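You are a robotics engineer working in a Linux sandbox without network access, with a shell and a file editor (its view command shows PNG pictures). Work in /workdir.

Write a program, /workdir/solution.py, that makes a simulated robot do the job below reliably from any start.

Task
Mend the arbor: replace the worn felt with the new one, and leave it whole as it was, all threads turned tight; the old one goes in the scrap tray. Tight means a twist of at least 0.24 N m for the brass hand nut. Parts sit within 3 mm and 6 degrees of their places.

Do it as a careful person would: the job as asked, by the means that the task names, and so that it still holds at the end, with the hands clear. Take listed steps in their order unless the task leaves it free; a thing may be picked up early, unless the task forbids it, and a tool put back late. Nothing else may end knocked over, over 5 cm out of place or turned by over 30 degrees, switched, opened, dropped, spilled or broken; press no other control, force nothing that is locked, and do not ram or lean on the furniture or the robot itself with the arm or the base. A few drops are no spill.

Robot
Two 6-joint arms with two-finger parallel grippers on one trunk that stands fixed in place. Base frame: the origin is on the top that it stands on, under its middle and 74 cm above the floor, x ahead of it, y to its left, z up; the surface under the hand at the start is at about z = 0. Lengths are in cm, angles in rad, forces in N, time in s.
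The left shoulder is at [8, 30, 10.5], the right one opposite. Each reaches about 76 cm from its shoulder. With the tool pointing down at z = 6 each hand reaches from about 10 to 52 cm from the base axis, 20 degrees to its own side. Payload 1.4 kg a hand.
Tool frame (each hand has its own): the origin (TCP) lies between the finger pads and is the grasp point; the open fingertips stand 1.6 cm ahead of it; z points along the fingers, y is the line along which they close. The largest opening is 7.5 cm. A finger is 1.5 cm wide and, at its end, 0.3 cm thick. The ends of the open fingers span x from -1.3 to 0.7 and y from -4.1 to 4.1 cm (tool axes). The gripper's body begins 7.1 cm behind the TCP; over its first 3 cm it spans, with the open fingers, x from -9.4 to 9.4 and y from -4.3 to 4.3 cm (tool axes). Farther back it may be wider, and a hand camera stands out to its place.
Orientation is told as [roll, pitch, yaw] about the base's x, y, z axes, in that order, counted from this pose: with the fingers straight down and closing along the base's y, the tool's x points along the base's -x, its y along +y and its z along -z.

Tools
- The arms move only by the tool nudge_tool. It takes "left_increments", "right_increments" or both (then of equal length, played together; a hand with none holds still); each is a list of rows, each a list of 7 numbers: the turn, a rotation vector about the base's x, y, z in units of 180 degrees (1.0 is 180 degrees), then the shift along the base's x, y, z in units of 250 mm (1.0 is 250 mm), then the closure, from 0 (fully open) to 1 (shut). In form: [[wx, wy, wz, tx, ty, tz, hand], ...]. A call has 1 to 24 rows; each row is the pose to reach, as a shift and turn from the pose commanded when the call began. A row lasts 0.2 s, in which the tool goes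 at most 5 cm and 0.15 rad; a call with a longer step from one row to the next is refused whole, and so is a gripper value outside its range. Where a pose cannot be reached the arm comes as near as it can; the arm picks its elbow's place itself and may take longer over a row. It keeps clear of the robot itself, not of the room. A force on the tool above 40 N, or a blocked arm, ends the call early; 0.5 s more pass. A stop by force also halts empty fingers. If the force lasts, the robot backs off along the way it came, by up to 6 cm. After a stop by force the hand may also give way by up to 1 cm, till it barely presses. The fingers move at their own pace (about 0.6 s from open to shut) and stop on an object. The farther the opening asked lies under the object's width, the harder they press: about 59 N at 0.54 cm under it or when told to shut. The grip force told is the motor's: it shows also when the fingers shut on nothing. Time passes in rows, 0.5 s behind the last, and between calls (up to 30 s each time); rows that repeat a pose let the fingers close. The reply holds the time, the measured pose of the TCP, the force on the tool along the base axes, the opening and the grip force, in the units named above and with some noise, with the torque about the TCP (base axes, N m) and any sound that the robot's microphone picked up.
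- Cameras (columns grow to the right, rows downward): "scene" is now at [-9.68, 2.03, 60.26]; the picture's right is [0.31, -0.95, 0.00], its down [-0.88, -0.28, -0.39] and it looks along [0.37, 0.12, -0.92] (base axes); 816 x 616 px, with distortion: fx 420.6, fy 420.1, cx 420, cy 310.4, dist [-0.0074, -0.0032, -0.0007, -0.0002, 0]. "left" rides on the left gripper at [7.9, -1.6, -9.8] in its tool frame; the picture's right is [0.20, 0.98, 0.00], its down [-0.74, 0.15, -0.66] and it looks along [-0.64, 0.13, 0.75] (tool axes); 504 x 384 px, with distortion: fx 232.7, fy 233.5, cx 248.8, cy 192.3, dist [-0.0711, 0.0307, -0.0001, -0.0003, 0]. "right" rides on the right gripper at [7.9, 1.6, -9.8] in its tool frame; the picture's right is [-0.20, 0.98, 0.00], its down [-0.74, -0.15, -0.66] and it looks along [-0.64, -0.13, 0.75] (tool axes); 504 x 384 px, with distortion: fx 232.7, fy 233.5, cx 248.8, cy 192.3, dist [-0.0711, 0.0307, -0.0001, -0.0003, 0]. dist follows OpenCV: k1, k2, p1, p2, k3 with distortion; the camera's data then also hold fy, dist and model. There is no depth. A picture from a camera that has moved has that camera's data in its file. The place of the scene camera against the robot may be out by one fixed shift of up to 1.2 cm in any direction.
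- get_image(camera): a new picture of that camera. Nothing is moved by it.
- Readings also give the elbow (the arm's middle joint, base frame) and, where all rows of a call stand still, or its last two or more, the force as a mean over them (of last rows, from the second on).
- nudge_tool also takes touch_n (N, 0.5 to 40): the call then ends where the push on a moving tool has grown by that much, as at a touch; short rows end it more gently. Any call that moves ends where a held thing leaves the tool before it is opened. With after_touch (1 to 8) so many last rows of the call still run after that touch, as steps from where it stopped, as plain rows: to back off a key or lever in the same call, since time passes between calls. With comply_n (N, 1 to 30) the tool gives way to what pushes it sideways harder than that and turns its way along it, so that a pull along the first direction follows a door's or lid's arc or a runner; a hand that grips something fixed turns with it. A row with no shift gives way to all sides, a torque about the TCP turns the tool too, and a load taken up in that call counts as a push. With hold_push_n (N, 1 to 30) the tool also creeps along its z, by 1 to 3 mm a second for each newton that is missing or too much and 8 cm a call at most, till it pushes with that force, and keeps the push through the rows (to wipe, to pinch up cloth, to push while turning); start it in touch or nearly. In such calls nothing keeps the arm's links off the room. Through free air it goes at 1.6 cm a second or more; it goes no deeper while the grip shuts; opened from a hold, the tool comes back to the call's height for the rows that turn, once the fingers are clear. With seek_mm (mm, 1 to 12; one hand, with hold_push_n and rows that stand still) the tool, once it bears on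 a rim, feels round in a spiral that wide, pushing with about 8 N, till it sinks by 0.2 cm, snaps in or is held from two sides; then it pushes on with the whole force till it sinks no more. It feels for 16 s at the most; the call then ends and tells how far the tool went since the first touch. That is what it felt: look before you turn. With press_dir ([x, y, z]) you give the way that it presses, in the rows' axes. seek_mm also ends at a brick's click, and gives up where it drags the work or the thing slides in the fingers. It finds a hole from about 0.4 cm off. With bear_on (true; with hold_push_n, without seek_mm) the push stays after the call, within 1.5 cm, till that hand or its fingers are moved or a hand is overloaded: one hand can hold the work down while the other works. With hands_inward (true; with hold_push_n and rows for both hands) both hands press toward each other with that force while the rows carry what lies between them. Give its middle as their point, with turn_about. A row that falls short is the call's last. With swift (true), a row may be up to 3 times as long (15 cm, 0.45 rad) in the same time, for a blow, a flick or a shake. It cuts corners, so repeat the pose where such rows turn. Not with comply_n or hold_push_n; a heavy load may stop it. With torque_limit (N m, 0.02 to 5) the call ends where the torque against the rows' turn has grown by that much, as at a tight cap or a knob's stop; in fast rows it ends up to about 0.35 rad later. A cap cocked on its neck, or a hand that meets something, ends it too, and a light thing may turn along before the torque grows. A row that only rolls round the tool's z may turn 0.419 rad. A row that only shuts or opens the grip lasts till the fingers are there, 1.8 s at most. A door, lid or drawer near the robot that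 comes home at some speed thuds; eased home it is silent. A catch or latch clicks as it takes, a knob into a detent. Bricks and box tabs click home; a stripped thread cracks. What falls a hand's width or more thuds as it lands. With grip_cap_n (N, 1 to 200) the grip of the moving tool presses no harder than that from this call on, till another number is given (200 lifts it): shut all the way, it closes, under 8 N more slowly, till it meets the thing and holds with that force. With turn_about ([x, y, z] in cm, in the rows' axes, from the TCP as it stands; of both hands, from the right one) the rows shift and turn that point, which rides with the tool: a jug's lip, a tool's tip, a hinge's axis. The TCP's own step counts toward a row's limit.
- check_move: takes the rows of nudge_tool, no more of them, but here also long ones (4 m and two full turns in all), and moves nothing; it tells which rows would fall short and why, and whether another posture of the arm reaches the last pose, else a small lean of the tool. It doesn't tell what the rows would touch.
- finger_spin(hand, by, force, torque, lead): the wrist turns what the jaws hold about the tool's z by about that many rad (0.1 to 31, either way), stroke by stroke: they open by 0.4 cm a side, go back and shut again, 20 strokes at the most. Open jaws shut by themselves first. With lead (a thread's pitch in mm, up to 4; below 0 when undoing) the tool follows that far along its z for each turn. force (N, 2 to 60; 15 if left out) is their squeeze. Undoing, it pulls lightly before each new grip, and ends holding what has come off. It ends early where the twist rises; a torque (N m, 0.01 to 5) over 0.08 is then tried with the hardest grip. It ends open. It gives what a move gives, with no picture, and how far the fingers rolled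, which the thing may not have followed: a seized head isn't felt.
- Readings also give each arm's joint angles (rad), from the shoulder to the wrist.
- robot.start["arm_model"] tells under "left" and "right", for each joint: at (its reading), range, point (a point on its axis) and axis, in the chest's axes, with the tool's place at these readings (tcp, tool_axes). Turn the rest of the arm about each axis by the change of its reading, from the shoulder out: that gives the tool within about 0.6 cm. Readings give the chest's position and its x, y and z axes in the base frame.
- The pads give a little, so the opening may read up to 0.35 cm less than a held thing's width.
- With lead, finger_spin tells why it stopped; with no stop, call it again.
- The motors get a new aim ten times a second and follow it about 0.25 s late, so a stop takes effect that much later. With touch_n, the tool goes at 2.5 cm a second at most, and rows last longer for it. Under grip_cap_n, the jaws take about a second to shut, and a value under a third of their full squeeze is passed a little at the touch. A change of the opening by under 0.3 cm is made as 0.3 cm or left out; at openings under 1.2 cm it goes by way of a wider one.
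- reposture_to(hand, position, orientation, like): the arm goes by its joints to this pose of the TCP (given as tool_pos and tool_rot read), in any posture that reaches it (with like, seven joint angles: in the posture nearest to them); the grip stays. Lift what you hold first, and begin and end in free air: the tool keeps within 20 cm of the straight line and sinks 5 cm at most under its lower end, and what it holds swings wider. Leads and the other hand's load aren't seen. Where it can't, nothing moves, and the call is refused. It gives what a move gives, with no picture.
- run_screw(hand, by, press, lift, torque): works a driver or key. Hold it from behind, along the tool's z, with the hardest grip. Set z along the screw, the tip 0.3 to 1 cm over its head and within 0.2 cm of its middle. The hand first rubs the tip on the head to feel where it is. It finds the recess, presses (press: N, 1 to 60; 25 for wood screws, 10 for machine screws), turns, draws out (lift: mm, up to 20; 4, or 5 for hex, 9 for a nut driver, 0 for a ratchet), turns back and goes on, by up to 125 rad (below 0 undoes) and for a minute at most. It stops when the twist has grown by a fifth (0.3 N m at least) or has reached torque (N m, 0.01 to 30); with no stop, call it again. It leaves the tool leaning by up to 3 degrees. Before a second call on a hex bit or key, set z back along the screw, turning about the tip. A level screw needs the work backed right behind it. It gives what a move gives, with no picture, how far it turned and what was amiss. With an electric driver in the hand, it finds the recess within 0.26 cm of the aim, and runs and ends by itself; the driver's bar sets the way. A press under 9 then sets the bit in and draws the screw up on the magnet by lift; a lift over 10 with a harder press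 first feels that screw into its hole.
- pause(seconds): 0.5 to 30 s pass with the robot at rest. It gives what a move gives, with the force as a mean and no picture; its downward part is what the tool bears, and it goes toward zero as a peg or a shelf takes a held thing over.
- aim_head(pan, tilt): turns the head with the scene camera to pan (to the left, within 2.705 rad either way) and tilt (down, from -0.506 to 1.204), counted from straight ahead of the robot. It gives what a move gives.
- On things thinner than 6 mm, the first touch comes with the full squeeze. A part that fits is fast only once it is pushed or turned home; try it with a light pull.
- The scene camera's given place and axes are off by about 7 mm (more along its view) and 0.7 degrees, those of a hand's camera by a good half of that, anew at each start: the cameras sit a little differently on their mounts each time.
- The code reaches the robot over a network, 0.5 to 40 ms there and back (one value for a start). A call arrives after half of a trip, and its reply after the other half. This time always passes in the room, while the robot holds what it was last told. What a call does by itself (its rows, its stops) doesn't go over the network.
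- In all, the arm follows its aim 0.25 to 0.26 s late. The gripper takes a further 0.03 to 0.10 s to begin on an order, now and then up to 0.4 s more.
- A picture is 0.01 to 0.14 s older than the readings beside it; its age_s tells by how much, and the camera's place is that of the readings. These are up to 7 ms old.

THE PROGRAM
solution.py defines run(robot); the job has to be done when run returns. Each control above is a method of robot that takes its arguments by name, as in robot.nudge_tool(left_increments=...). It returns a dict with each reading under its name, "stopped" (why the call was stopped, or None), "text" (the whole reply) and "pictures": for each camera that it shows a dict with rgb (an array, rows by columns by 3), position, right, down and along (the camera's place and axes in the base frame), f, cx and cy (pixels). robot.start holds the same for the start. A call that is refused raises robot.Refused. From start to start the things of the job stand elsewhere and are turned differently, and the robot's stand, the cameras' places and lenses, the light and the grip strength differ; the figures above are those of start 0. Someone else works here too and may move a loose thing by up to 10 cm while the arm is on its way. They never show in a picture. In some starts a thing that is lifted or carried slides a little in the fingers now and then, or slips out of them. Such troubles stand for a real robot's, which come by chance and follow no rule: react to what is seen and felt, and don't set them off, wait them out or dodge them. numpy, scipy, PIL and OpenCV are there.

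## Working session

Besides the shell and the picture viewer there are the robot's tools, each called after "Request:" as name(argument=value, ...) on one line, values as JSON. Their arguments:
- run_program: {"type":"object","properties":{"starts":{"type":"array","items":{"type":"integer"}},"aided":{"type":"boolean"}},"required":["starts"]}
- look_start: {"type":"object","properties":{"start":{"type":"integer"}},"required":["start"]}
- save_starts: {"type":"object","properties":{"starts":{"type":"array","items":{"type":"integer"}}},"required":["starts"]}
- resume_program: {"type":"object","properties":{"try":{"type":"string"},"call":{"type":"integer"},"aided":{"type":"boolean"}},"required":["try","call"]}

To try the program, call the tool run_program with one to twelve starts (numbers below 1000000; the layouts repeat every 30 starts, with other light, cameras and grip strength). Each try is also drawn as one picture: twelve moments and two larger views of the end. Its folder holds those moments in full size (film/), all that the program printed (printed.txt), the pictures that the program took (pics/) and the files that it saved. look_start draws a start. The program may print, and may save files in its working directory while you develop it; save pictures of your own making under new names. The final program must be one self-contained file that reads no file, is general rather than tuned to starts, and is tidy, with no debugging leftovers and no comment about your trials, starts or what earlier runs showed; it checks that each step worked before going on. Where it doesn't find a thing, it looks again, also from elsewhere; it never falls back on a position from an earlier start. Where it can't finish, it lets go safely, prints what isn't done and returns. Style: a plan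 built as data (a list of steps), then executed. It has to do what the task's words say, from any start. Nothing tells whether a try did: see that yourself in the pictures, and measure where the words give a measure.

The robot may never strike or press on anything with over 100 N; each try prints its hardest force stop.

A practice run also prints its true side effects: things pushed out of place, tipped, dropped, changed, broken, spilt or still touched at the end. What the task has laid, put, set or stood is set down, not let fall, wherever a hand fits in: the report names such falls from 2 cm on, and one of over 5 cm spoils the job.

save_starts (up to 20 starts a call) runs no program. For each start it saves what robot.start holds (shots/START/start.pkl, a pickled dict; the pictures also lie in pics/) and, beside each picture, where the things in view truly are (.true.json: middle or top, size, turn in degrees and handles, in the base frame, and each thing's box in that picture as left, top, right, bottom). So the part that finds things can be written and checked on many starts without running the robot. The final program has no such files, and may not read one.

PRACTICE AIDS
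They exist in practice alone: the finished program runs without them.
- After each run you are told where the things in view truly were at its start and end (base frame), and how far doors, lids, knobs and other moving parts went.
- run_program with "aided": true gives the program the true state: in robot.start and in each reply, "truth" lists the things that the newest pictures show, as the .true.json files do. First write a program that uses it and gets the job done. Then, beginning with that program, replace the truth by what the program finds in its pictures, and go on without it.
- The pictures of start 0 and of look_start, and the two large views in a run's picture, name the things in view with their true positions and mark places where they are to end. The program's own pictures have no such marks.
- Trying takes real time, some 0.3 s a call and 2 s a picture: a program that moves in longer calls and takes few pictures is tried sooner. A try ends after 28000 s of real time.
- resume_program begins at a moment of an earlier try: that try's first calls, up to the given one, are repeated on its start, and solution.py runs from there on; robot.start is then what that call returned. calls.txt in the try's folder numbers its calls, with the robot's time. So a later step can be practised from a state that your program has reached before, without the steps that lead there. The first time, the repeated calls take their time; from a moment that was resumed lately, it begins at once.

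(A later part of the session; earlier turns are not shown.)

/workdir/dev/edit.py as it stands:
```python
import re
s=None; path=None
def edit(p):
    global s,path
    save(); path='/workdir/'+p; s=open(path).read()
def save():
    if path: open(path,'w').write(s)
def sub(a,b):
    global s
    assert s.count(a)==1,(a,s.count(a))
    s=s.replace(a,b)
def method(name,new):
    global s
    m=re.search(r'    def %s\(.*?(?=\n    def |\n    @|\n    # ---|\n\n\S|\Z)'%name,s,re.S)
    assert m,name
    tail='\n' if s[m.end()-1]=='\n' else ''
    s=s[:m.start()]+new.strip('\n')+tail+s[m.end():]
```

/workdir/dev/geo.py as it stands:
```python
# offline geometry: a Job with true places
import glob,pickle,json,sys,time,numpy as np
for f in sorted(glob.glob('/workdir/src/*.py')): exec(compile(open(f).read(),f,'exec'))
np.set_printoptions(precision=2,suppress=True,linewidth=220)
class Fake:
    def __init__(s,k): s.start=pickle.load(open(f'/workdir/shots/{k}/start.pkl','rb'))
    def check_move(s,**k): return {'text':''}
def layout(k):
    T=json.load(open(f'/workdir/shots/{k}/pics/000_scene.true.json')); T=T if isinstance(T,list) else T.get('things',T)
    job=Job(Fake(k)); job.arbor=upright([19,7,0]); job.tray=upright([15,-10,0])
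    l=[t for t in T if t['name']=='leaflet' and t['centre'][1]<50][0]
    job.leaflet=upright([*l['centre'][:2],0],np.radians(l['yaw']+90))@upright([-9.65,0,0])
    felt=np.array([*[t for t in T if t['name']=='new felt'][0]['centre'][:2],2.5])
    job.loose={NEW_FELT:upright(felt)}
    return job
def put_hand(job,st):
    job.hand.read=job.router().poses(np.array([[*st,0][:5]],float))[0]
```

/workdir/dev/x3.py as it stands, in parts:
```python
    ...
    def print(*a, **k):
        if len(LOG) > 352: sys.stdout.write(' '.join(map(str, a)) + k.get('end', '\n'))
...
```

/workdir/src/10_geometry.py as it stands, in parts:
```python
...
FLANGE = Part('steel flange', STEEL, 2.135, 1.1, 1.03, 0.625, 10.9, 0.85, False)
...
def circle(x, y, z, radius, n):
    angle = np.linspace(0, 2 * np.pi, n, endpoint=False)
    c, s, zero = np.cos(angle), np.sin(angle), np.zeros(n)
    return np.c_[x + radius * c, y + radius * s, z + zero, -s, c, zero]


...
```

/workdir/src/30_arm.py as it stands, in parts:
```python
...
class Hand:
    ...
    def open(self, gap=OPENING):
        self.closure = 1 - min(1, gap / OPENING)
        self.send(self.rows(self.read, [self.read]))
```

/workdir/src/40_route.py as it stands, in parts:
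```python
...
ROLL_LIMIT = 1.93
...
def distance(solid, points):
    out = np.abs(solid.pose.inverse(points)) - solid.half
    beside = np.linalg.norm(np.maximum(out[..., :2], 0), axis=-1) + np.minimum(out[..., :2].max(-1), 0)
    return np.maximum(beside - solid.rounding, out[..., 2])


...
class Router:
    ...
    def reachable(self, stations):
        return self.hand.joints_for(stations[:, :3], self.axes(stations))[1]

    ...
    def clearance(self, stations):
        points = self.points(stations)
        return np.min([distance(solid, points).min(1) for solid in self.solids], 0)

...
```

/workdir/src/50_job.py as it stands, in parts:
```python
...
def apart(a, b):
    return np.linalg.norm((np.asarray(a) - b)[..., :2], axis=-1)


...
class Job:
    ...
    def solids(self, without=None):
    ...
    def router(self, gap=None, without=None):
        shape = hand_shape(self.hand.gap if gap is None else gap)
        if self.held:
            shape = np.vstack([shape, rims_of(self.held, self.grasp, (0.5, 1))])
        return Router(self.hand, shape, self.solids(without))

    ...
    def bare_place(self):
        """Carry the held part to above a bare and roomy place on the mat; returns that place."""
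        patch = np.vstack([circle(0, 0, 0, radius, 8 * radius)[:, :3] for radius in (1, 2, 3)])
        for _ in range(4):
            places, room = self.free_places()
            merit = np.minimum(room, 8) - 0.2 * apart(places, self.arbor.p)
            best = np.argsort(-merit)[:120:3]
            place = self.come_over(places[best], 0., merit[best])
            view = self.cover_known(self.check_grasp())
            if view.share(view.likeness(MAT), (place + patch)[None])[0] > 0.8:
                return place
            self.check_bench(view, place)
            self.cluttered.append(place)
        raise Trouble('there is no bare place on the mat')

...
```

```bash
cd /workdir; cat > /tmp/ed.py <<'E'
exec(open('/workdir/dev/edit.py').read())
edit('src/50_job.py')
sub("""            merit = np.minimum(room, 8) - 0.2 * apart(places, self.arbor.p)
""","""            openness = (apart(places[:, None], places) < 9).sum(1) / 40
            merit = np.minimum(room, 7) + openness - 0.25 * apart(places, self.arbor.p)
""")
save()
E
python3 /tmp/ed.py; sed -i 's/merit = np.minimum(room, 8) - 0.2 \*/merit = np.minimum(room, 7) + (apart(places[:, None], places) < 9).sum(1) \/ 40 - 0.25 */' /tmp/g.py;  (timeout 570 python3 /tmp/g.py $(seq 0 2 29) > /tmp/o1 2>&1 &  timeout 570 python3 /tmp/g.py $(seq 1 2 29) > /tmp/o2 2>&1; wait); sort -n /tmp/o1 /tmp/o2 | sed 's/([0-9.]*) //g; s/l0.00 //g; s/ new.*ste/ ste/' | cut -c1-130; dev/build.sh
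```

```text
0 [31. 26.] room 10.8 [23. 32.] room 8.2 ste r0.4 d0.8 2.9 bra r0.0 d1.4 4.7 6s
1 [29. 29.] room 11.1 [ 8. 12.] room 6.5 ste r-0.7 d0.8 1.5 bra r0.0 d1.4 4.5 6s
2 [23. 30.] room 8.6 [ 6. 11.] room 7.5 ste r1.2 d0.8 1.5 bra r0.4 d1.4 2.8 6s
3 [23. 24.] room 10.7 [27. 33.] room 8.0 ste r0.0 d0.8 3.9 bra r0.3 d1.4 2.9 7s
4 [25. 30.] room 7.7 [ 6. 11.] room 7.5 ste r1.2 d0.8 1.5 bra r0.0 d1.4 2.7 6s
5 [19. 20.] room 6.8 [ 6. 11.] room 7.5 ste r1.2 d0.8 1.5 bra r0.5 d1.4 3.2 6s
6 [20. 19.] room 6.0 [ 6. 11.] room 7.5 ste r1.2 d0.8 1.5 bra r0.5 d1.4 2.6 6s
7 [22. 22.] room 9.5 [21. 31.] room 7.2 ste r0.6 d0.8 3.2 bra r0.3 d1.4 2.8 6s
8 [20. 24.] room 7.3 [23. 33.] room 7.7 ste r0.4 d0.8 3.0 bra r0.6 d1.4 2.6 6s
9 [ 6. 11.] room 7.5 [19. 31.] room 7.4 ste r0.7 d0.8 3.0 bra r1.2 d1.4 1.5 6s
10 [17. 20.] room 6.9 [34. 31.] room 9.2 ste r0.0 d0.8 3.7 bra r0.6 d1.4 3.1 6s
11 [23. 28.] room 7.7 [ 6. 10.] room 6.7 ste r1.4 d0.8 1.2 bra r0.4 d1.4 2.9 6s
12 [23. 21.] room 8.5 [25. 30.] room 7.4 ste r0.0 d0.8 2.8 bra r0.0 d1.4 3.0 7s
13 [20. 21.] room 8.5 [23. 32.] room 9.6 ste r0.4 d0.8 2.9 bra r0.5 d1.4 3.4 6s
14 [23. 33.] room 9.5 [34. 34.] room 9.2 ste r0.0 d0.8 4.7 bra r0.4 d1.4 3.0 7s
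15 [ 6. 11.] room 7.5 [17. 19.] room 6.2 ste r0.7 d0.8 2.5 bra r1.2 d1.4 1.5 7s
16 [30.  1.] room 6.5 [ 6. 11.] room 7.5 ste r1.2 d0.8 1.5 bra r-0.5 d1.4 3.0 6s
17 [35. 27.] room 9.5 [ 6. 11.] room 7.5 ste r1.2 d0.8 1.5 bra r0.0 d1.4 4.1 7s
18 [19. 30.] room 7.5 [29. -2.] room 6.5 ste r-0.6 d0.8 2.8 bra r0.7 d1.4 3.0 7s
19 [23. 29.] room 9.0 [33. 30.] room 8.2 ste r0.0 d0.8 4.4 bra r0.4 d1.4 2.8 7s
20 [20. 21.] room 8.5 [21. 31.] room 8.2 ste r0.6 d0.8 3.1 bra r0.4 d1.4 2.5 7s
21 [18. 20.] room 7.1 [23. 32.] room 9.3 ste r0.4 d0.8 2.9 bra r0.8 d1.4 2.6 7s
22 [23. 21.] room 8.5 [23. 30.] room 7.2 ste r0.4 d0.8 2.8 bra r0.0 d1.4 3.0 8s
23 [26. 29.] room 7.8 [ 8. 12.] room 6.5 ste r-0.7 d0.8 1.5 bra r0.0 d1.4 3.8 7s
24 [22. 27.] room 8.1 [33. 31.] room 9.9 ste r0.0 d0.8 5.6 bra r0.5 d1.4 3.1 7s
25 [30. 30.] room 8.8 [ 6. 11.] room 7.5 ste r1.2 d0.8 1.5 bra r0.0 d1.4 3.8 8s
26 [ 6. 11.] room 7.5 [23. 33.] room 7.5 ste r0.4 d0.8 3.0 bra r1.2 d1.4 1.5 7s
27 [22. 23.] room 10.5 [23. 32.] room 7.2 ste r0.4 d0.8 2.9 bra r0.4 d1.4 3.2 7s
28 [22. 31.] room 8.5 [34. 33.] room 10.0 ste r0.0 d0.8 3.4 bra r0.5 d1.4 2.9 7s
29 [21. 22.] room 9.5 [22. 33.] room 9.2 ste r0.5 d0.8 2.8 bra r0.4 d1.4 2.8 7s
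1581 solution.py
```

```bash
cd /workdir; cat > /tmp/m2.py <<'E'
exec(open('/workdir/dev/geo.py').read())
for k,cands in ((2,[(6,11),(16,19),(28,0)]),(6,[(6,11),(28,-3),(20,19),(25,36)]),(9,[(6,11),(19,31)]),(15,[(6,11),(17,19),(25,35)]),(17,[(6,11),(35,27),(17,21)]),(16,[(30,1),(20,33)]),(19,[(23,29),(33,30)])):
    job=layout(k); part=FLANGE; job.stack={}
    R=job.router(2*part.radius+1.7); out=[]
    for c in cands:
        P=np.vstack([circle(*c,0,r,24)[:,:3] for r in (6,8.5)])
        free=(np.min([distance(s,P+[0,0,.5]) for s in job.solids() if s.half[1]!=7],0)>part.radius+.7)&(P[:,0]>-4)&~((np.abs(P[:,0]-6)<6.5)&(np.abs(P[:,1]-30)<13))
        P=P[free]; res=[]
        for leans in ([0],[0,-.35,.35]):
            ok=[]
            for p in P:
                st=np.array([[*p[:2],1.85,r,l] for r in np.linspace(-ROLL_LIMIT,ROLL_LIMIT,27) for l in leans]); ab=st.copy(); ab[:,2]=7.5
                g=np.minimum(R.clearance(st),R.clearance(ab))>.3
                ok.append(g.any() and (R.reachable(st[g])&R.reachable(ab[g])).any())
            res.append(len(ok)-sum(ok))
        out.append('%s bad %s of %d'%(c,res,len(P)))
    print(k,*out,sep=' | ',flush=True)
E
python3 /tmp/m2.py
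```

```text
2 | (6, 11) bad [np.int64(5), np.int64(1)] of 24 | (16, 19) bad [np.int64(0), np.int64(0)] of 15 | (28, 0) bad [np.int64(0), np.int64(0)] of 14
6 | (6, 11) bad [np.int64(5), np.int64(1)] of 24 | (28, -3) bad [np.int64(0), np.int64(0)] of 16 | (20, 19) bad [np.int64(1), np.int64(0)] of 22 | (25, 36) bad [np.int64(7), np.int64(4)] of 35
9 | (6, 11) bad [np.int64(5), np.int64(1)] of 24 | (19, 31) bad [np.int64(8), np.int64(3)] of 29
15 | (6, 11) bad [np.int64(5), np.int64(1)] of 24 | (17, 19) bad [np.int64(1), np.int64(0)] of 16 | (25, 35) bad [np.int64(7), np.int64(2)] of 38
17 | (6, 11) bad [np.int64(5), np.int64(1)] of 24 | (35, 27) bad [np.int64(13), np.int64(10)] of 45 | (17, 21) bad [np.int64(5), np.int64(1)] of 15
16 | (30, 1) bad [np.int64(1), np.int64(0)] of 27 | (20, 33) bad [np.int64(15), np.int64(5)] of 31
19 | (23, 29) bad [np.int64(6), np.int64(2)] of 44 | (33, 30) bad [np.int64(10), np.int64(7)] of 48
```

```bash
cd /workdir; cat > /tmp/ed.py <<'E'
exec(open('/workdir/dev/edit.py').read())
edit('src/50_job.py')
sub("""            openness = (apart(places[:, None], places) < 9).sum(1) / 40
            merit = np.minimum(room, 7) + openness - 0.25 * apart(places, self.arbor.p)
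""","""            merit = np.minimum(room, 7) - 0.3 * apart(places, self.arbor.p)
""")
save()
E
python3 /tmp/ed.py; sed -i 's/merit = np.minimum(room, 7) + .* - 0.25 \*/merit = np.minimum(room, 7) - 0.3 */' /tmp/g.py;  (timeout 570 python3 /tmp/g.py $(seq 0 2 29) > /tmp/o1 2>&1 &  timeout 570 python3 /tmp/g.py $(seq 1 2 29) > /tmp/o2 2>&1; wait); sort -n /tmp/o1 /tmp/o2 | sed 's/([0-9.]*) //g; s/l0.00 //g; s/ new.*//; s/room //g' | tr '\n' '|'; dev/build.sh
```

```text
0 [ 6. 11.] 7.5 [28. 23.] 7.1|1 [ 6. 11.] 7.5 [25. 27.] 6.8|2 [16. 19.] 6.3 [ 6. 11.] 7.5|3 [22. 20.] 7.5 [29.  6.] 5.5|4 [ 6. 11.] 7.5 [25. 29.] 6.9|5 [18. 20.] 7.4 [ 6. 11.] 7.5|6 [19. 19.] 6.5 [ 6. 11.] 7.5|7 [22. 20.] 7.5 [ 6. 11.] 7.5|8 [20. 20.] 7.5 [21. 30.] 8.0|9 [ 6. 11.] 7.5 [16. 19.] 5.5|10 [17. 20.] 6.9 [ 6. 11.] 7.5|11 [28. -3.] 6.2 [ 6. 11.] 7.5|12 [22. 20.] 7.5 [ 6. 11.] 7.5|13 [21. 20.] 7.5 [21. 29.] 7.2|14 [19. 29.] 6.8 [17. 19.] 5.6|15 [17. 19.] 6.2 [ 6. 11.] 7.5|16 [30.  5.] 6.5 [ 6. 11.] 7.5|17 [16. 19.] 6.3 [ 6. 11.] 7.5|18 [30. -1.] 6.5 [ 6. 11.] 7.5|19 [16. 19.] 6.1 [19. 27.] 6.7|20 [21. 20.] 7.5 [20. 29.] 7.2|21 [18. 20.] 7.1 [20. 28.] 6.4|22 [21. 20.] 7.5 [ 9. 11.] 5.5|23 [ 6. 11.] 7.5 [26. 28.] 7.0|24 [18. 20.] 7.5 [ 6. 11.] 7.5|25 [ 6. 11.] 7.5 [27. 29.] 7.6|26 [ 6. 11.] 7.5 [22. 33.] 7.2|27 [21. 20.] 7.5 [28. -3.] 6.1|28 [ 6. 11.] 7.5 [19. 28.] 7.2|29 [21. 20.] 7.5 [23. 29.] 7.4|1580 solution.py
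```

Request:
run_program(starts=[13,17,20,22,23,24,26,27,29,3,8,19], aided=true)

```text
start 13: the program ran to its end; ended at 590 s after 347 calls; force stops 0; side effects: none; picture: runs/039_start13/film.png
truly, at the start (base frame, cm): new felt middle [10.9, 8.8, 1.3], turned 133.0 degrees; steel flange middle [19.0, 7.0, 11.5], turned -90.0 degrees; brass hand nut middle [19.0, 7.0, 12.9], turned -90.0 degrees; worn felt middle [19.0, 7.0, 9.7], turned -90.0 degrees; tray top [15.0, -10.0, 0.4], turned -90.0 degrees; gauge holder middle [23.0, 50.0, 2.4], turned -90.0 degrees; black clamp knob middle [9.0, 45.0, 1.1], turned 90.0 degrees; leaflet middle [40.4, 2.6, 13.3], turned -96.0 degrees; blue gauge arm middle [10.4, 53.0, 1.2], turned -86.0 degrees; scrap tray middle [15.0, -10.0, 1.5], turned -90.0 degrees; leaflet middle [41.9, 68.0, 13.3], turned -90.0 degrees
truly, at the end (base frame, cm): new felt middle [19.0, 7.0, 9.6], turned -136.0 degrees; steel flange middle [19.0, 7.0, 11.4], turned -90.0 degrees; brass hand nut middle [19.0, 7.0, 12.9], turned 42.0 degrees; worn felt middle [14.9, -9.6, 1.7], turned -130.0 degrees; tray top [15.0, -10.0, 0.4], turned -90.0 degrees; leaflet middle [40.4, 2.6, 13.3], turned -96.0 degrees; scrap tray middle [15.0, -10.0, 1.5], turned -90.0 degrees; black clamp knob middle [9.0, 45.0, 1.1], turned 90.0 degrees
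The arbor is mended.
calls 348 real 731 cpu 19 troubles []

start 17: the program ran to its end; ended at 519 s after 310 calls; force stops 0; side effects: none; picture: runs/039_start17/film.png
truly, at the start (base frame, cm): new felt middle [22.9, 29.7, 1.3], turned 160.0 degrees; steel flange middle [19.0, 7.0, 11.5], turned -90.0 degrees; brass hand nut middle [19.0, 7.0, 12.9], turned -90.0 degrees; worn felt middle [19.0, 7.0, 9.7], turned -90.0 degrees; tray top [15.0, -10.0, 0.4], turned -90.0 degrees; dial gauge middle [23.0, 50.0, 6.2], turned -90.0 degrees; leaflet middle [37.7, -2.5, 13.3], turned -80.0 degrees; gauge holder middle [23.0, 50.0, 2.4], turned -90.0 degrees; scrap tray middle [15.0, -10.0, 1.5], turned -90.0 degrees; black clamp knob middle [9.0, 45.0, 1.1], turned 90.0 degrees; leaflet middle [41.9, 68.0, 13.3], turned -90.0 degrees; blue gauge arm middle [10.4, 53.0, 1.2], turned -86.0 degrees
truly, at the end (base frame, cm): new felt middle [19.0, 7.0, 9.7], turned 78.0 degrees; steel flange middle [19.0, 7.0, 11.5], turned -91.0 degrees; brass hand nut middle [17.3, 19.9, 1.0], turned 46.0 degrees; worn felt middle [15.2, -10.2, 1.7], turned -107.0 degrees; tray top [15.0, -10.0, 0.4], turned -90.0 degrees; leaflet middle [37.7, -2.5, 13.3], turned -80.0 degrees; scrap tray middle [15.0, -10.0, 1.5], turned -90.0 degrees; dial gauge middle [23.0, 50.0, 6.2], turned -90.0 degrees; gauge holder middle [23.0, 50.0, 2.4], turned -90.0 degrees; blue gauge arm middle [10.4, 53.0, 1.2], turned -86.0 degrees
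screw the nut down: the part slipped out of the fingers
screw the nut down: the thread has not taken
screw the nut down: the thread has not taken
screw the nut down: the thread has not taken
screw the nut down: the thread has not taken
screw the nut down: the thread has not taken
Not done: screw the nut down; tighten the nut; take the hand away
calls 311 real 636 cpu 24 troubles ['TROUBLE in pick_up the part slipped out of the fingers [(0.9, 117), (0.91, 117), (0.89, 11']

start 20: the program ran to its end; ended at 309 s after 188 calls; force stops 0; side effects: none; picture: runs/039_start20/film.png
truly, at the start (base frame, cm): new felt middle [9.9, 10.1, 1.3], turned 120.0 degrees; steel flange middle [19.0, 7.0, 11.5], turned -90.0 degrees; brass hand nut middle [19.0, 7.0, 12.9], turned -90.0 degrees; worn felt middle [19.0, 7.0, 9.7], turned -90.0 degrees; tray top [15.0, -10.0, 0.4], turned -90.0 degrees; leaflet middle [42.3, 9.7, 13.3], turned -86.0 degrees; gauge holder middle [23.0, 50.0, 2.4], turned -90.0 degrees; black clamp knob middle [9.0, 45.0, 1.1], turned 90.0 degrees; blue gauge arm middle [10.4, 53.0, 1.2], turned -86.0 degrees; scrap tray middle [15.0, -10.0, 1.5], turned -90.0 degrees; leaflet middle [41.9, 68.0, 13.3], turned -90.0 degrees; granite gauge stand middle [18.0, 68.0, 9.1], turned -90.0 degrees
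truly, at the end (base frame, cm): new felt middle [19.0, 7.0, 9.7], turned -163.0 degrees; steel flange middle [18.9, 28.2, 0.6], turned 8.0 degrees; brass hand nut middle [19.1, 19.5, 1.0], turned 163.0 degrees; worn felt middle [15.4, -10.1, 1.7], turned -129.0 degrees; tray top [15.0, -10.0, 0.4], turned -90.0 degrees; scrap tray middle [15.0, -10.0, 1.5], turned -90.0 degrees; leaflet middle [42.3, 9.7, 13.3], turned -86.0 degrees; black clamp knob middle [9.0, 45.0, 1.1], turned 90.0 degrees
unscrew the nut and lay it aside: the part slipped out of the fingers
put the flange back: the hand cannot get down there
put the flange back: the hand cannot get down there
put the flange back: the hand cannot get down there
put the flange back: the hand cannot get down there
put the flange back: the hand cannot get down there
put the flange back: the hand cannot get down there
Not done: put the flange back; screw the nut down; tighten the nut; take the hand away
calls 189 real 373 cpu 17 troubles ['TROUBLE in come_above the part slipped out of the fingers []', 'TROUBLE in come_above the hand cannot get down there []', 'TROUBLE in come_above the hand cannot get down there []', 'TROUBLE in come_above the hand cannot get down there []', 'TROUBLE in come_above the hand cannot get down there []', 'TROUBLE in come_above the hand cannot get down there []']

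start 22: the program ran to its end; ended at 304 s after 180 calls; force stops 0; side effects: none; picture: runs/039_start22/film.png
truly, at the start (base frame, cm): new felt middle [1.0, 15.0, 1.3], turned -156.0 degrees; steel flange middle [19.0, 7.0, 11.5], turned -90.0 degrees; brass hand nut middle [19.0, 7.0, 12.9], turned -90.0 degrees; worn felt middle [19.0, 7.0, 9.7], turned -90.0 degrees; tray top [15.0, -10.0, 0.4], turned -90.0 degrees; leaflet middle [45.2, 15.1, 13.3], turned -94.0 degrees; dial gauge middle [23.0, 50.0, 6.2], turned -90.0 degrees; gauge holder middle [23.0, 50.0, 2.4], turned -90.0 degrees; black clamp knob middle [9.0, 45.0, 1.1], turned 90.0 degrees; blue gauge arm middle [10.4, 53.0, 1.2], turned -86.0 degrees; scrap tray middle [15.0, -10.0, 1.5], turned -90.0 degrees; leaflet middle [41.9, 68.0, 13.3], turned -90.0 degrees; granite gauge stand middle [18.0, 68.0, 9.1], turned -90.0 degrees
truly, at the end (base frame, cm): new felt middle [19.0, 7.0, 9.7], turned -56.0 degrees; steel flange middle [27.2, 17.9, 0.6], turned -36.0 degrees; brass hand nut middle [19.4, 19.8, 1.0], turned -90.0 degrees; worn felt middle [15.3, -10.4, 1.7], turned -110.0 degrees; tray top [15.0, -10.0, 0.4], turned -90.0 degrees; scrap tray middle [15.0, -10.0, 1.5], turned -90.0 degrees; leaflet middle [45.2, 15.1, 13.3], turned -94.0 degrees; black clamp knob middle [9.0, 45.0, 1.1], turned 90.0 degrees
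put the flange back: the hand cannot get down there
put the flange back: the hand cannot get down there
put the flange back: the hand cannot get down there
put the flange back: the hand cannot get down there
put the flange back: the hand cannot get down there
put the flange back: the hand cannot get down there
Not done: put the flange back; screw the nut down; tighten the nut; take the hand away
calls 181 real 360 cpu 15 troubles ['TROUBLE in come_above the hand cannot get down there []', 'TROUBLE in come_above the hand cannot get down there []', 'TROUBLE in come_above the hand cannot get down there []', 'TROUBLE in come_above the hand cannot get down there []', 'TROUBLE in come_above the hand cannot get down there []', 'TROUBLE in come_above the hand cannot get down there []']

start 23: the program ran to its end; ended at 611 s after 332 calls; force stops 0; side effects: none; picture: runs/039_start23/film.png
truly, at the start (base frame, cm): new felt middle [19.3, 20.7, 1.3], turned 142.0 degrees; steel flange middle [19.0, 7.0, 11.5], turned -90.0 degrees; brass hand nut middle [19.0, 7.0, 12.9], turned -90.0 degrees; worn felt middle [19.0, 7.0, 9.7], turned -90.0 degrees; tray top [15.0, -10.0, 0.4], turned -90.0 degrees; leaflet middle [45.1, 16.5, 13.3], turned -110.0 degrees; dial gauge middle [23.0, 50.0, 6.2], turned -90.0 degrees; gauge holder middle [23.0, 50.0, 2.4], turned -90.0 degrees; scrap tray middle [15.0, -10.0, 1.5], turned -90.0 degrees; black clamp knob middle [9.0, 45.0, 1.1], turned 90.0 degrees; leaflet middle [41.9, 68.0, 13.3], turned -90.0 degrees; blue gauge arm middle [10.4, 53.0, 1.2], turned -86.0 degrees
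truly, at the end (base frame, cm): new felt middle [19.0, 7.0, 9.6], turned 89.0 degrees; steel flange middle [19.0, 7.0, 11.4], turned -91.0 degrees; brass hand nut middle [19.0, 7.0, 12.9], turned 177.0 degrees; worn felt middle [14.9, -10.1, 1.7], turned -108.0 degrees; tray top [15.0, -10.0, 0.4], turned -90.0 degrees; scrap tray middle [15.0, -10.0, 1.5], turned -90.0 degrees; leaflet middle [45.1, 16.5, 13.3], turned -110.0 degrees; black clamp knob middle [9.0, 45.0, 1.1], turned 90.0 degrees
The arbor is mended.
calls 333 real 778 cpu 18 troubles []

start 24: the program ran to its end; ended at 614 s after 368 calls; force stops 0; side effects: none; picture: runs/039_start24/film.png
truly, at the start (base frame, cm): new felt middle [28.4, 18.0, 1.3], turned 111.0 degrees; steel flange middle [19.0, 7.0, 11.5], turned -90.0 degrees; brass hand nut middle [19.0, 7.0, 12.9], turned -90.0 degrees; worn felt middle [19.0, 7.0, 9.7], turned -90.0 degrees; tray top [15.0, -10.0, 0.4], turned -90.0 degrees; dial gauge middle [23.0, 50.0, 6.2], turned -90.0 degrees; gauge holder middle [23.0, 50.0, 2.4], turned -90.0 degrees; leaflet middle [44.2, -1.3, 13.3], turned -90.0 degrees; scrap tray middle [15.0, -10.0, 1.5], turned -90.0 degrees; black clamp knob middle [9.0, 45.0, 1.1], turned 90.0 degrees; leaflet middle [41.9, 68.0, 13.3], turned -90.0 degrees; blue gauge arm middle [10.4, 53.0, 1.2], turned -86.0 degrees; granite gauge stand middle [18.0, 68.0, 9.1], turned -90.0 degrees
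truly, at the end (base frame, cm): new felt middle [19.0, 7.0, 9.6], turned 176.0 degrees; steel flange middle [19.0, 7.0, 11.4], turned -82.0 degrees; brass hand nut middle [19.0, 7.0, 12.9], turned -158.0 degrees; worn felt middle [15.5, -9.8, 1.7], turned -107.0 degrees; tray top [15.0, -10.0, 0.4], turned -90.0 degrees; scrap tray middle [15.0, -10.0, 1.5], turned -90.0 degrees; leaflet middle [44.2, -1.3, 13.3], turned -90.0 degrees; black clamp knob middle [9.0, 45.0, 1.1], turned 90.0 degrees
The arbor is mended.
calls 369 real 770 cpu 19 troubles []

start 26: the program ran to its end; ended at 642 s after 387 calls; force stops 0; side effects: none; picture: runs/039_start26/film.png
truly, at the start (base frame, cm): new felt middle [18.9, 23.4, 1.3], turned -143.0 degrees; steel flange middle [19.0, 7.0, 11.5], turned -90.0 degrees; brass hand nut middle [19.0, 7.0, 12.9], turned -90.0 degrees; worn felt middle [19.0, 7.0, 9.7], turned -90.0 degrees; tray top [15.0, -10.0, 0.4], turned -90.0 degrees; gauge holder middle [23.0, 50.0, 2.4], turned -90.0 degrees; leaflet middle [38.4, 3.8, 13.3], turned -99.0 degrees; black clamp knob middle [9.0, 45.0, 1.1], turned 90.0 degrees; blue gauge arm middle [10.4, 53.0, 1.2], turned -86.0 degrees; scrap tray middle [15.0, -10.0, 1.5], turned -90.0 degrees; leaflet middle [41.9, 68.0, 13.3], turned -90.0 degrees; granite gauge stand middle [18.0, 68.0, 9.1], turned -90.0 degrees
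truly, at the end (base frame, cm): new felt middle [19.0, 7.0, 9.6], turned -126.0 degrees; steel flange middle [19.0, 7.0, 11.4], turned -92.0 degrees; brass hand nut middle [19.0, 7.0, 12.9], turned 7.0 degrees; worn felt middle [15.0, -9.9, 1.7], turned -107.0 degrees; tray top [15.0, -10.0, 0.4], turned -90.0 degrees; leaflet middle [38.4, 3.8, 13.3], turned -99.0 degrees; scrap tray middle [15.0, -10.0, 1.5], turned -90.0 degrees; black clamp knob middle [9.0, 45.0, 1.1], turned 90.0 degrees
The arbor is mended.
calls 388 real 820 cpu 19 troubles []

start 27: the program ran to its end; ended at 657 s after 467 calls; force stops 0; side effects: none; picture: runs/039_start27/film.png
truly, at the start (base frame, cm): new felt middle [10.1, 12.6, 1.3], turned 11.0 degrees; steel flange middle [19.0, 7.0, 11.5], turned -90.0 degrees; brass hand nut middle [19.0, 7.0, 12.9], turned -90.0 degrees; worn felt middle [19.0, 7.0, 9.7], turned -90.0 degrees; tray top [15.0, -10.0, 0.4], turned -90.0 degrees; gauge holder middle [23.0, 50.0, 2.4], turned -90.0 degrees; leaflet middle [45.2, 5.1, 13.3], turned -89.0 degrees; black clamp knob middle [9.0, 45.0, 1.1], turned 90.0 degrees; scrap tray middle [15.0, -10.0, 1.5], turned -90.0 degrees; leaflet middle [41.9, 68.0, 13.3], turned -90.0 degrees
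truly, at the end (base frame, cm): new felt middle [19.0, 7.0, 9.6], turned 113.0 degrees; steel flange middle [19.0, 7.0, 11.4], turned -92.0 degrees; brass hand nut middle [19.0, 7.0, 12.9], turned -179.0 degrees; worn felt middle [15.0, -9.9, 1.7], turned -131.0 degrees; tray top [15.0, -10.0, 0.4], turned -90.0 degrees; scrap tray middle [15.0, -10.0, 1.5], turned -90.0 degrees; leaflet middle [45.2, 5.1, 13.3], turned -89.0 degrees; black clamp knob middle [9.0, 45.0, 1.1], turned 90.0 degrees
The arbor is mended.
calls 468 real 886 cpu 19 troubles []

start 29: the program ran to its end; ended at 628 s after 366 calls; force stops 0; side effects: none; picture: runs/039_start29/film.png
truly, at the start (base frame, cm): new felt middle [10.0, 12.0, 1.3], turned 170.0 degrees; steel flange middle [19.0, 7.0, 11.5], turned -90.0 degrees; brass hand nut middle [19.0, 7.0, 12.9], turned -90.0 degrees; worn felt middle [19.0, 7.0, 9.7], turned -90.0 degrees; tray top [15.0, -10.0, 0.4], turned -90.0 degrees; leaflet middle [41.5, 10.4, 13.3], turned -94.0 degrees; gauge holder middle [23.0, 50.0, 2.4], turned -90.0 degrees; black clamp knob middle [9.0, 45.0, 1.1], turned 90.0 degrees; blue gauge arm middle [10.4, 53.0, 1.2], turned -86.0 degrees; scrap tray middle [15.0, -10.0, 1.5], turned -90.0 degrees; leaflet middle [41.9, 68.0, 13.3], turned -90.0 degrees
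truly, at the end (base frame, cm): new felt middle [19.0, 7.0, 9.6], turned -69.0 degrees; steel flange middle [19.0, 7.0, 11.4], turned -79.0 degrees; brass hand nut middle [19.0, 7.0, 12.9], turned 159.0 degrees; worn felt middle [15.0, -9.9, 1.7], turned -107.0 degrees; tray top [15.0, -10.0, 0.4], turned -90.0 degrees; leaflet middle [41.5, 10.4, 13.3], turned -94.0 degrees; scrap tray middle [15.0, -10.0, 1.5], turned -90.0 degrees; black clamp knob middle [9.0, 45.0, 1.1], turned 90.0 degrees
The arbor is mended.
calls 367 real 845 cpu 19 troubles []

start 3: the program ran to its end; ended at 633 s after 362 calls; force stops 0; side effects: none; picture: runs/039_start3/film.png
truly, at the start (base frame, cm): new felt middle [13.0, 14.7, 1.3], turned 17.0 degrees; steel flange middle [19.0, 7.0, 11.5], turned -90.0 degrees; brass hand nut middle [19.0, 7.0, 12.9], turned -90.0 degrees; worn felt middle [19.0, 7.0, 9.7], turned -90.0 degrees; tray top [15.0, -10.0, 0.4], turned -90.0 degrees; gauge holder middle [23.0, 50.0, 2.4], turned -90.0 degrees; black clamp knob middle [9.0, 45.0, 1.1], turned 90.0 degrees; leaflet middle [45.7, 3.1, 13.3], turned -90.0 degrees; blue gauge arm middle [10.4, 53.0, 1.2], turned -86.0 degrees; scrap tray middle [15.0, -10.0, 1.5], turned -90.0 degrees; leaflet middle [41.9, 68.0, 13.3], turned -90.0 degrees; granite gauge stand middle [18.0, 68.0, 9.1], turned -90.0 degrees
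truly, at the end (base frame, cm): new felt middle [19.0, 7.0, 9.6], turned -52.0 degrees; steel flange middle [19.0, 7.0, 11.4], turned -90.0 degrees; brass hand nut middle [19.0, 7.0, 12.9], turned 11.0 degrees; worn felt middle [15.0, -9.8, 1.7], turned -107.0 degrees; tray top [15.0, -10.0, 0.4], turned -90.0 degrees; scrap tray middle [15.0, -10.0, 1.5], turned -90.0 degrees; leaflet middle [45.7, 3.1, 13.3], turned -90.0 degrees; black clamp knob middle [9.0, 45.0, 1.1], turned 90.0 degrees
put the new felt on the spindle: the new felt is not where it should be
The arbor is mended.
calls 363 real 826 cpu 20 troubles ['TROUBLE in pick_up the new felt is not where it should be [(0.7, 23), (0.07, 84), (0.12, 1']

start 8: the program ran to its end; ended at 604 s after 359 calls; force stops 0; side effects: none; picture: runs/039_start8/film.png
truly, at the start (base frame, cm): new felt middle [11.8, 13.5, 1.3], turned -159.0 degrees; steel flange middle [19.0, 7.0, 11.5], turned -90.0 degrees; brass hand nut middle [19.0, 7.0, 12.9], turned -90.0 degrees; worn felt middle [19.0, 7.0, 9.7], turned -90.0 degrees; tray top [15.0, -10.0, 0.4], turned -90.0 degrees; dial gauge middle [23.0, 50.0, 6.2], turned -90.0 degrees; gauge holder middle [23.0, 50.0, 2.4], turned -90.0 degrees; black clamp knob middle [9.0, 45.0, 1.1], turned 90.0 degrees; blue gauge arm middle [10.4, 53.0, 1.2], turned -86.0 degrees; leaflet middle [41.9, 68.0, 13.3], turned -90.0 degrees; scrap tray middle [15.0, -10.0, 1.5], turned -90.0 degrees; leaflet middle [41.5, 5.6, 13.3], turned -82.0 degrees; granite gauge stand middle [18.0, 68.0, 9.1], turned -90.0 degrees
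truly, at the end (base frame, cm): new felt middle [19.0, 7.0, 9.6], turned -57.0 degrees; steel flange middle [19.0, 7.0, 11.4], turned -79.0 degrees; brass hand nut middle [19.0, 7.0, 12.9], turned -164.0 degrees; worn felt middle [15.0, -10.4, 1.7], turned -130.0 degrees; tray top [15.0, -10.0, 0.4], turned -90.0 degrees; leaflet middle [41.5, 5.6, 13.3], turned -82.0 degrees; scrap tray middle [15.0, -10.0, 1.5], turned -90.0 degrees; black clamp knob middle [9.0, 45.0, 1.1], turned 90.0 degrees
The arbor is mended.
calls 360 real 783 cpu 19 troubles []

start 19: the program ran to its end; ended at 646 s after 381 calls; force stops 0; side effects: none; picture: runs/039_start19/film.png
truly, at the start (base frame, cm): new felt middle [2.6, 10.6, 1.3], turned -62.0 degrees; steel flange middle [19.0, 7.0, 11.5], turned -90.0 degrees; brass hand nut middle [19.0, 7.0, 12.9], turned -90.0 degrees; worn felt middle [19.0, 7.0, 9.7], turned -90.0 degrees; tray top [15.0, -10.0, 0.4], turned -90.0 degrees; dial gauge middle [23.0, 50.0, 6.2], turned -90.0 degrees; gauge holder middle [23.0, 50.0, 2.4], turned -90.0 degrees; leaflet middle [34.1, -0.9, 13.3], turned -88.0 degrees; scrap tray middle [15.0, -10.0, 1.5], turned -90.0 degrees; black clamp knob middle [9.0, 45.0, 1.1], turned 90.0 degrees; leaflet middle [41.9, 68.0, 13.3], turned -90.0 degrees; blue gauge arm middle [10.4, 53.0, 1.2], turned -86.0 degrees; granite gauge stand middle [18.0, 68.0, 9.1], turned -90.0 degrees
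truly, at the end (base frame, cm): new felt middle [19.0, 7.0, 9.6], turned -134.0 degrees; steel flange middle [19.0, 7.0, 11.4], turned -91.0 degrees; brass hand nut middle [19.0, 7.0, 12.9], turned -135.0 degrees; worn felt middle [14.9, -9.8, 1.7], turned -130.0 degrees; tray top [15.0, -10.0, 0.4], turned -90.0 degrees; leaflet middle [34.1, -0.9, 13.3], turned -88.0 degrees; scrap tray middle [15.0, -10.0, 1.5], turned -90.0 degrees; black clamp knob middle [9.0, 45.0, 1.1], turned 90.0 degrees
The arbor is mended.
calls 382 real 864 cpu 19 troubles []
```

```bash
cd /workdir; grep -n "pick_up brass" -A75 runs/039_start17/trace.txt | cut -c1-200 | head -110
```

```text
349:pick_up brass hand nut
350-  #195 t328 n1 d [0. 0. 0.] w0.00 -> [18.81  6.7  17.07] yaw-1.084 F [-1.0, 2.0, -0.3] Mz 0.0 gap 5.31
351- come_to_pick brass hand nut
352-  come_above array . array
353-    #197 t332 n14 d [-1.64 13.07 -9.39] w0.93 -> [17.15 19.63  7.85] yaw-0.162 F [-0.3, 0.4, 1.7] Mz -0.04 gap 5.31
354-  come_above = .
355- come_to_pick = ([16.85 20.09  1.76  0.61  0.  ],1.45)
356-   #198 pic left
357-   find BRASS [17.05 20.19  1.61] tilt[-0.1 -0.1] [(0.86, 120)]
358-   #199 t335 n14 d [ 0.12  0.22 -3.96] w0.00 -> [17.26 19.94  3.68] yaw-0.154 F [0.6, -0.1, -0.8] Mz 0.03 gap 5.31
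359-   #200 pic left
360-   find BRASS [16.93 20.14  1.75] tilt[-0.1 -0.1] [(0.9, 117)]
361-   #201 t338 n11 d [-0.12 -0.12  0.35] w-0.00 -> [17.13 19.81  4.03] yaw-0.159 F [-1.2, 1.1, -0.9] Mz -0.02 gap 5.31
362-   #202 pic left
363-   find BRASS [16.95 20.15  1.75] tilt[-0.2  0. ] [(0.91, 117)]
364-  #203 t339 n4 d [ 0.05  0.01 -1.96] w-0.00 -> [17.21 19.75  2.23] yaw-0.157 F [-0.2, -0.6, 1.1] Mz 0.01 gap 5.31
365-  #204 pic left
366-  find BRASS [16.93 20.16  1.78] tilt[-0.2 -0. ] [(0.89, 116)]
367-  #205 t340 n1 d [-0.05  0.06 -0.15] w-0.00 -> [17.22 19.79  2.05] yaw-0.157 F [0.4, 0.5, 1.4] Mz -0.03 gap 5.31
368-   #206 t342 n1 d [0. 0. 0.] w0.00 -> [17.18 19.8   2.01] yaw-0.160 F [1.0, -0.1, 1.5] Mz -0.02 gap 3.48
369-  #207 t344 n6 d [-0.04  0.03  5.84] w0.00 -> [16.99 19.97  7.72] yaw-0.157 F [-1.0, -0.2, -0.1] Mz 0.0 gap 0.0 stopped in row 6 (left hand): the held thing left the tool; the commanded pose is no
370-  TROUBLE in pick_up the part slipped out of the fingers [(0.9, 117), (0.91, 117), (0.89, 116)]
371-recover .
372-   #208 t345 n1 d [0. 0. 0.] w0.00 -> [16.97 19.94  7.72] yaw-0.161 F [-0.5, -0.4, 0.3] Mz 0.0 gap 4.9
373-  #209 t346 n1 d [0. 0. 0.] w0.00 -> [16.98 19.96  7.72] yaw-0.159 F [0.4, 0.4, 0.8] Mz -0.01 gap 7.51
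374- #210 pic left [('brass', [18.1, 26.9, 1.0], 180)]
375- find BRASS [17.94 27.07  1.16] tilt[0.2 0.2] [(0.74, 117), (0.17, 63)]
376:pick_up brass hand nut
377-  #211 t347 n1 d [0. 0. 0.] w0.00 -> [16.98 19.96  7.72] yaw-0.159 F [0.0, -0.4, 0.6] Mz 0.01 gap 5.31
378- come_to_pick brass hand nut
379-  come_above array . array
380-    #213 t349 n6 d [ 1.33  6.94 -0.03] w0.69 -> [18.46 26.92  7.66] yaw0.530 F [0.9, 1.4, -0.9] Mz -0.04 gap 5.31
381-  come_above = .
382- come_to_pick = ([17.81 26.98  1.96  0.81  0.  ],0.80)
383-   #214 pic left
384-   find BRASS [17.67 27.13  1.15] tilt[0.1 0. ] [(0.79, 120)]
385-   #215 t353 n15 d [-0.44  0.06 -4.21] w0.00 -> [17.93 27.    3.46] yaw0.541 F [-0.6, -0.3, 0.6] Mz 0.02 gap 5.31
386-   #216 pic left
387-   find BRASS [17.64 27.1   1.24] tilt[-0.  -0.1] [(0.83, 118)]
388-  #217 t354 n3 d [ 0.06 -0.12 -1.26] w-0.01 -> [17.97 26.88  2.31] yaw0.534 F [-0.2, -0.7, -0.2] Mz 0.04 gap 5.31
389-  #218 pic left
390-  find BRASS [17.64 27.05  1.2 ] tilt[-0.1 -0.2] [(0.9, 116)]
391-  #219 t355 n1 d [ 0.03 -0.02 -0.12] w-0.00 -> [18.04 26.87  2.19] yaw0.534 F [-0.6, 0.1, 0.8] Mz 0.03 gap 5.31
392-   #220 t356 n1 d [0. 0. 0.] w0.00 -> [18.01 26.87  2.16] yaw0.536 F [1.3, -0.4, 1.4] Mz 0.01 gap 3.48
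393-  #221 t358 n6 d [-0.05  0.    5.5 ] w0.00 -> [17.93 26.91  7.43] yaw0.534 F [0.3, 0.5, -3.0] Mz 0.01 gap 3.48
394-   #222 pic left [('brass', [18.1, 26.9, 6.2], 180)]
395-  grasp [-0.17  0.01  0.82] tilt[ 0.1 -0. ] [(0.83, 82), (0.8, 82)]
396-enter_spindle 1.60
397- travel (19.02,6.99,17.10,1.60)
398-   #223 t361 n9 d [  0.98 -20.37   9.92] w-0.02 -> [18.95  6.73 17.28] yaw0.520 F [-4.0, 4.2, -6.3] Mz 0.03 gap 3.48
399-    #224 pic left [('brass', [19.0, 7.1, 15.9], 179)]
400-   grasp [-0.18  0.01  0.84] tilt[ 0.2 -0. ] [(0.8, 82), (0.77, 82)]
401-   arbor [ 0.18  0.05 -0.11] tilt[-0.2  0. ] [(0.88, 146)] tool [19.07  7.14 17.08]
402-   #225 t364 n11 d [-0.06 -0.19 -0.69] w-0.00 -> [18.86  6.46 16.6 ] yaw0.515 F [-1.5, 1.2, -2.2] Mz 0.0 gap 3.48
403-    #226 pic left [('brass', [18.9, 6.9, 15.2], 179)]
404-   grasp [-0.2   0.01  0.88] tilt[ 0.2 -0. ] [(0.79, 82), (0.77, 82)]
405-   arbor [ 0.15  0.07 -0.11] tilt[-0.2  0.1] [(0.93, 147)] tool [18.97  6.9  16.33]
406-   #227 t366 n11 d [-0.02  0.07  0.09] w0.00 -> [18.87  6.42 16.72] yaw0.513 F [1.1, -0.5, 0.0] Mz 0.01 gap 3.48
407-    #228 pic left [('brass', [19.0, 6.9, 15.3], 179)]
408-   grasp [-0.2   0.01  0.87] tilt[ 0.2 -0. ] [(0.77, 82), (0.74, 82)]
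409-   arbor [ 0.16  0.06 -0.1 ] tilt[-0.2  0.1] [(0.9, 147)] tool [19.02  6.88 16.47]
410-   #229 t369 n11 d [-0.06  0.09 -0.04] w0.01 -> [18.75  6.55 16.69] yaw0.520 F [1.0, -0.7, -1.5] Mz -0.03 gap 3.48
411-    #230 pic left [('brass', [18.9, 7.0, 15.3], 179)]
412-   grasp [-0.19  0.01  0.86] tilt[ 0.3 -0. ] [(0.8, 82), (0.79, 82)]
413-   arbor [ 0.12  0.04 -0.12] tilt[-0.1  0.1] [(0.9, 147)] tool [18.88  7.01 16.42]
414-   #231 t372 n11 d [ 0.07 -0.06 -0.03] w-0.00 -> [18.9   6.49 16.67] yaw0.515 F [0.8, -1.5, 0.0] Mz 0.05 gap 3.48
415-    #232 pic left [('brass', [19.0, 6.9, 15.2], 179)]
416-   grasp [-0.19  0.01  0.87] tilt[ 0.3 -0. ] [(0.79, 82), (0.79, 82)]
417-   arbor [ 0.15  0.1  -0.1 ] tilt[-0.2  0.1] [(0.89, 146)] tool [19.    6.95 16.41]
418-  #233 t377 n24 d [ 0.   -0.01 -0.95] w0.00 -> [18.88  6.39 15.63] yaw0.517 F [-0.3, 0.2, -1.0] Mz -0.05 gap 3.48
419-   #234 pic left [('brass', [19.0, 6.9, 14.2], 179)]
420-  grasp [-0.21  0.02  0.89] tilt[ 0.3 -0. ] [(0.84, 82), (0.82, 82)]
421-  arbor [ 0.07  0.01 -0.11] tilt[-0.1  0.1] [(0.86, 146)] tool [18.98  6.85 15.39]
422-turn_nut -3.20
423-  #235 t382 n23 d [ 0.26  0.08 -0.11] w3.08 -> [19.01  6.4  15.6 ] yaw-2.676 F [2.8, -5.1, 2.9] Mz 0.04 gap 3.48
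424-nut_comes_off
425-  #236 t384 n3 d [-0.   0.   0.6] w-0.00 -> [19.06  6.45 16.1 ] yaw-2.676 F [0.0, 1.4, -2.2] Mz 0.06 gap 3.48
426-nut_comes_off = True
427-lift_off
428-  #237 t385 n2 d [-0.    0.01  0.92] w-0.00 -> [19.01  6.53 17.12] yaw-2.677 F [-0.8, 2.7, -4.1] Mz 0.0 gap 3.48
429-   #238 pic left [('brass', [18.9, 7.1, 15.6], 180)]
430-  grasp [-0.15  0.01  0.79] tilt[ 0.4 -0. ] [(0.8, 82), (0.79, 82)]
431-recover .
432-enter_spindle 1.60
433- travel (19.02,6.99,17.10,1.60)
434-   #239 t390 n24 d [ 5.65 -7.41 -0.57] w2.57 -> [24.81 -0.97 16.29] yaw-0.113 F [4.2, -7.7, 2.6] Mz -0.03 gap 3.48
435-   #240 t393 n9 d [-5.65  7.28  0.78] w0.62 -> [19.23  6.41 17.34] yaw0.518 F [2.2, -4.5, 1.5] Mz 0.07 gap 3.48
436-    #241 pic left [('brass', [19.4, 6.9, 15.9], 178)]
437-   grasp [-0.18  0.02  0.85] tilt[ 0.4 -0. ] [(0.8, 82), (0.79, 82)]
438-   arbor [ 0.1   0.03 -0.1 ] tilt[-0.2  0.1] [(0.92, 144)] tool [19.35  6.83 17.09]
439-   #242 t396 n11 d [-0.42  0.1  -0.68] w-0.00 -> [18.71  6.59 16.6 ] yaw0.512 F [-0.4, -1.5, -1.4] Mz 0.0 gap 3.48
440-    #243 pic left [('brass', [18.8, 7.1, 15.2], 179)]
441-   grasp [-0.19  0.02  0.86] tilt[ 0.4 -0. ] [(0.8, 82), (0.79, 82)]
442-   arbor [ 0.11  0.05 -0.13] tilt[-0.2  0.1] [(0.9, 147)] tool [18.83  7.04 16.34]
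443-   #244 t398 n11 d [ 0.12 -0.09  0.05] w0.01 -> [18.81  6.47 16.73] yaw0.515 F [-0.5, 0.7, -0.4] Mz 0.01 gap 3.48
444-    #245 pic left [('brass', [19.0, 6.9, 15.3], 179)]
445-   grasp [-0.2   0.02  0.88] tilt[ 0.5 -0. ] [(0.78, 82), (0.78, 82)]
446-   arbor [ 0.08  0.03 -0.12] tilt[-0.1  0.1] [(0.88, 147)] tool [18.94  6.9  16.47]
447-  #246 t404 n24 d [ 0.   -0.01 -0.95] w0.00 -> [18.86  6.45 15.69] yaw0.511 F [-0.2, 0.2, -2.4] Mz 0.01 gap 3.48
448-   #247 pic left [('brass', [19.0, 6.9, 14.3], 179)]
449-  grasp [-0.2   0.02  0.88] tilt[ 0.5 -0. ] [(0.85, 82), (0.83, 82)]
450-  arbor [ 0.1   0.03 -0.11] tilt[-0.1  0.1] [(0.9, 146)] tool [18.98  6.89 15.42]
451-turn_nut -3.20
```

```bash
cd /workdir; for k in 20 22; do grep -n "find STEEL\|pick_up steel" runs/039_start$k/trace.txt | cut -c1-150 | head -12; done; grep -n "pick_up new" -A22 runs/039_start3/trace.txt | cut -c1-200 | head -50
```

```text
239:  find STEEL [18.84 28.04  0.66] tilt[0.1 0.1] [(0.93, 84)]
277:   find STEEL None [(0.17, 84), (0.2, 84)]
281:   find STEEL None [(0.2, 84)]
316:pick_up steel flange
324:pick_up steel flange
331:pick_up steel flange
338:pick_up steel flange
345:pick_up steel flange
352:pick_up steel flange
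205:  find STEEL [27.02 18.21  0.63] tilt[0.1 0. ] [(0.99, 84)]
247:   find STEEL None [(0.13, 70), (0.11, 61)]
251:   find STEEL None [(0.14, 36), (0.2, 84), (0.16, 45), (0.11, 84)]
255:   find STEEL None [(0.15, 33), (0.22, 50), (0.24, 84), (0.08, 84)]
259:  find STEEL None [(0.13, 31), (0.13, 47), (0.33, 18), (0.05, 78)]
299:pick_up steel flange
307:pick_up steel flange
314:pick_up steel flange
321:pick_up steel flange
328:pick_up steel flange
335:pick_up steel flange
250:pick_up new felt
251-  #142 t253 n1 d [0. 0. 0.] w0.00 -> [16.3  -8.92  7.53] yaw-1.400 F [-0.8, 2.2, -0.5] Mz 0.0 gap 7.5
252- come_to_pick new felt
253-  come_above array . array
254-    #144 t259 n20 d [-2.77 25.1  -0.09] w0.87 -> [13.64 16.11  7.46] yaw-0.529 F [1.0, -1.8, 2.7] Mz -0.02 gap 7.5
255-  come_above = .
256- come_to_pick = ([12.37 14.95  1.93  0.71 -0.35],1.80)
257-   #145 pic left
258-   find BRASS [21.85 20.15  1.91] tilt[0. 0.] [(0.97, 89)]
259-   find STEEL None [(0.03, 34), (0.29, 79)]
260-   find CREAM [12.86 14.48  2.38] tilt[-0.5  0.1] [(0.97, 119)]
261-   #146 t262 n14 d [ 0.04 -0.16 -3.01] w0.00 -> [13.48 16.05  4.22] yaw-0.529 F [0.2, 0.3, -1.5] Mz -0.02 gap 7.5
262-   #147 pic left
263-   find BRASS [21.35 19.95  2.17] tilt[ 0. -0.] [(0.95, 41)]
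264-   find STEEL None [(0.17, 40), (0.59, 22)]
265-   find CREAM [12.85 14.42  2.45] tilt[-0.5  0.3] [(0.98, 119), (0.11, 118)]
266-   #148 t265 n11 d [ 0.15 -0.15  0.27] w0.00 -> [13.73 15.8   4.67] yaw-0.522 F [0.4, -1.3, -0.4] Mz -0.01 gap 7.5
267-   #149 pic left
268-   find BRASS None [(0.35, 63)]
269-   find STEEL None [(0.23, 31), (0.34, 35)]
270-   find CREAM [12.86 14.43  2.46] tilt[-0.5  0.2] [(0.97, 118), (0.11, 117)]
271-   #150 t268 n11 d [-0.08  0.1  -0.18] w-0.00 -> [13.66 16.01  4.41] yaw-0.529 F [0.1, -0.1, -0.5] Mz 0.0 gap 7.5
272-   #151 pic left
--
286:pick_up new felt
287-  #157 t274 n1 d [0. 0. 0.] w0.00 -> [13.53 15.86  7.19] yaw-0.525 F [1.4, 0.9, -1.6] Mz -0.02 gap 7.5
288- come_to_pick new felt
289-  come_above array . array
290-    #159 t277 n9 d [-0.03 -0.35  0.47] w0.62 -> [13.53 15.63  7.85] yaw0.103 F [3.1, -1.0, 0.8] Mz -0.08 gap 7.5
291-  come_above = .
292- come_to_pick = ([12.71 14.42  3.26  1.32  0.  ],0.80)
293-   #160 pic left
294-   find BRASS [22.04 20.18  1.75] tilt[0. 0.] [(0.99, 118)]
295-   find STEEL None [(0.12, 84)]
296-   find CREAM [12.76 14.52  2.37] tilt[-0.4 -0. ] [(0.96, 117)]
297-   #161 t280 n14 d [-0.14 -0.01 -3.16] w0.00 -> [13.46 15.51  4.66] yaw0.106 F [0.2, 1.1, -0.3] Mz -0.03 gap 7.5
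298-   #162 pic left
299-   find BRASS [22.11 20.24  1.78] tilt[0.  0.1] [(1.0, 118)]
300-   find STEEL None [(0.13, 84), (0.07, 84)]
301-   find CREAM [12.84 14.53  2.38] tilt[-0.4 -0.1] [(0.96, 117)]
302-  #163 t282 n3 d [-0.02  0.13 -1.3 ] w-0.00 -> [13.45 15.57  3.46] yaw0.105 F [-0.8, -1.5, 0.5] Mz 0.02 gap 7.5
303-  #164 pic left
304-  find BRASS [22.07 20.22  1.81] tilt[0.2 0.2] [(0.98, 118)]
305-  find STEEL None [(0.13, 84)]
306-  find CREAM [12.84 14.52  2.38] tilt[-0.5 -0. ] [(0.95, 117)]
307-  #165 t283 n1 d [-0.01  0.04 -0.1 ] w0.00 -> [13.43 15.63  3.33] yaw0.105 F [-0.1, -2.0, -1.0] Mz 0.02 gap 7.5
308-   #166 t285 n1 d [0. 0. 0.] w0.00 -> [13.38 15.61  3.29] yaw0.105 F [-0.3, -0.7, 0.4] Mz -0.06 gap 5.3
```

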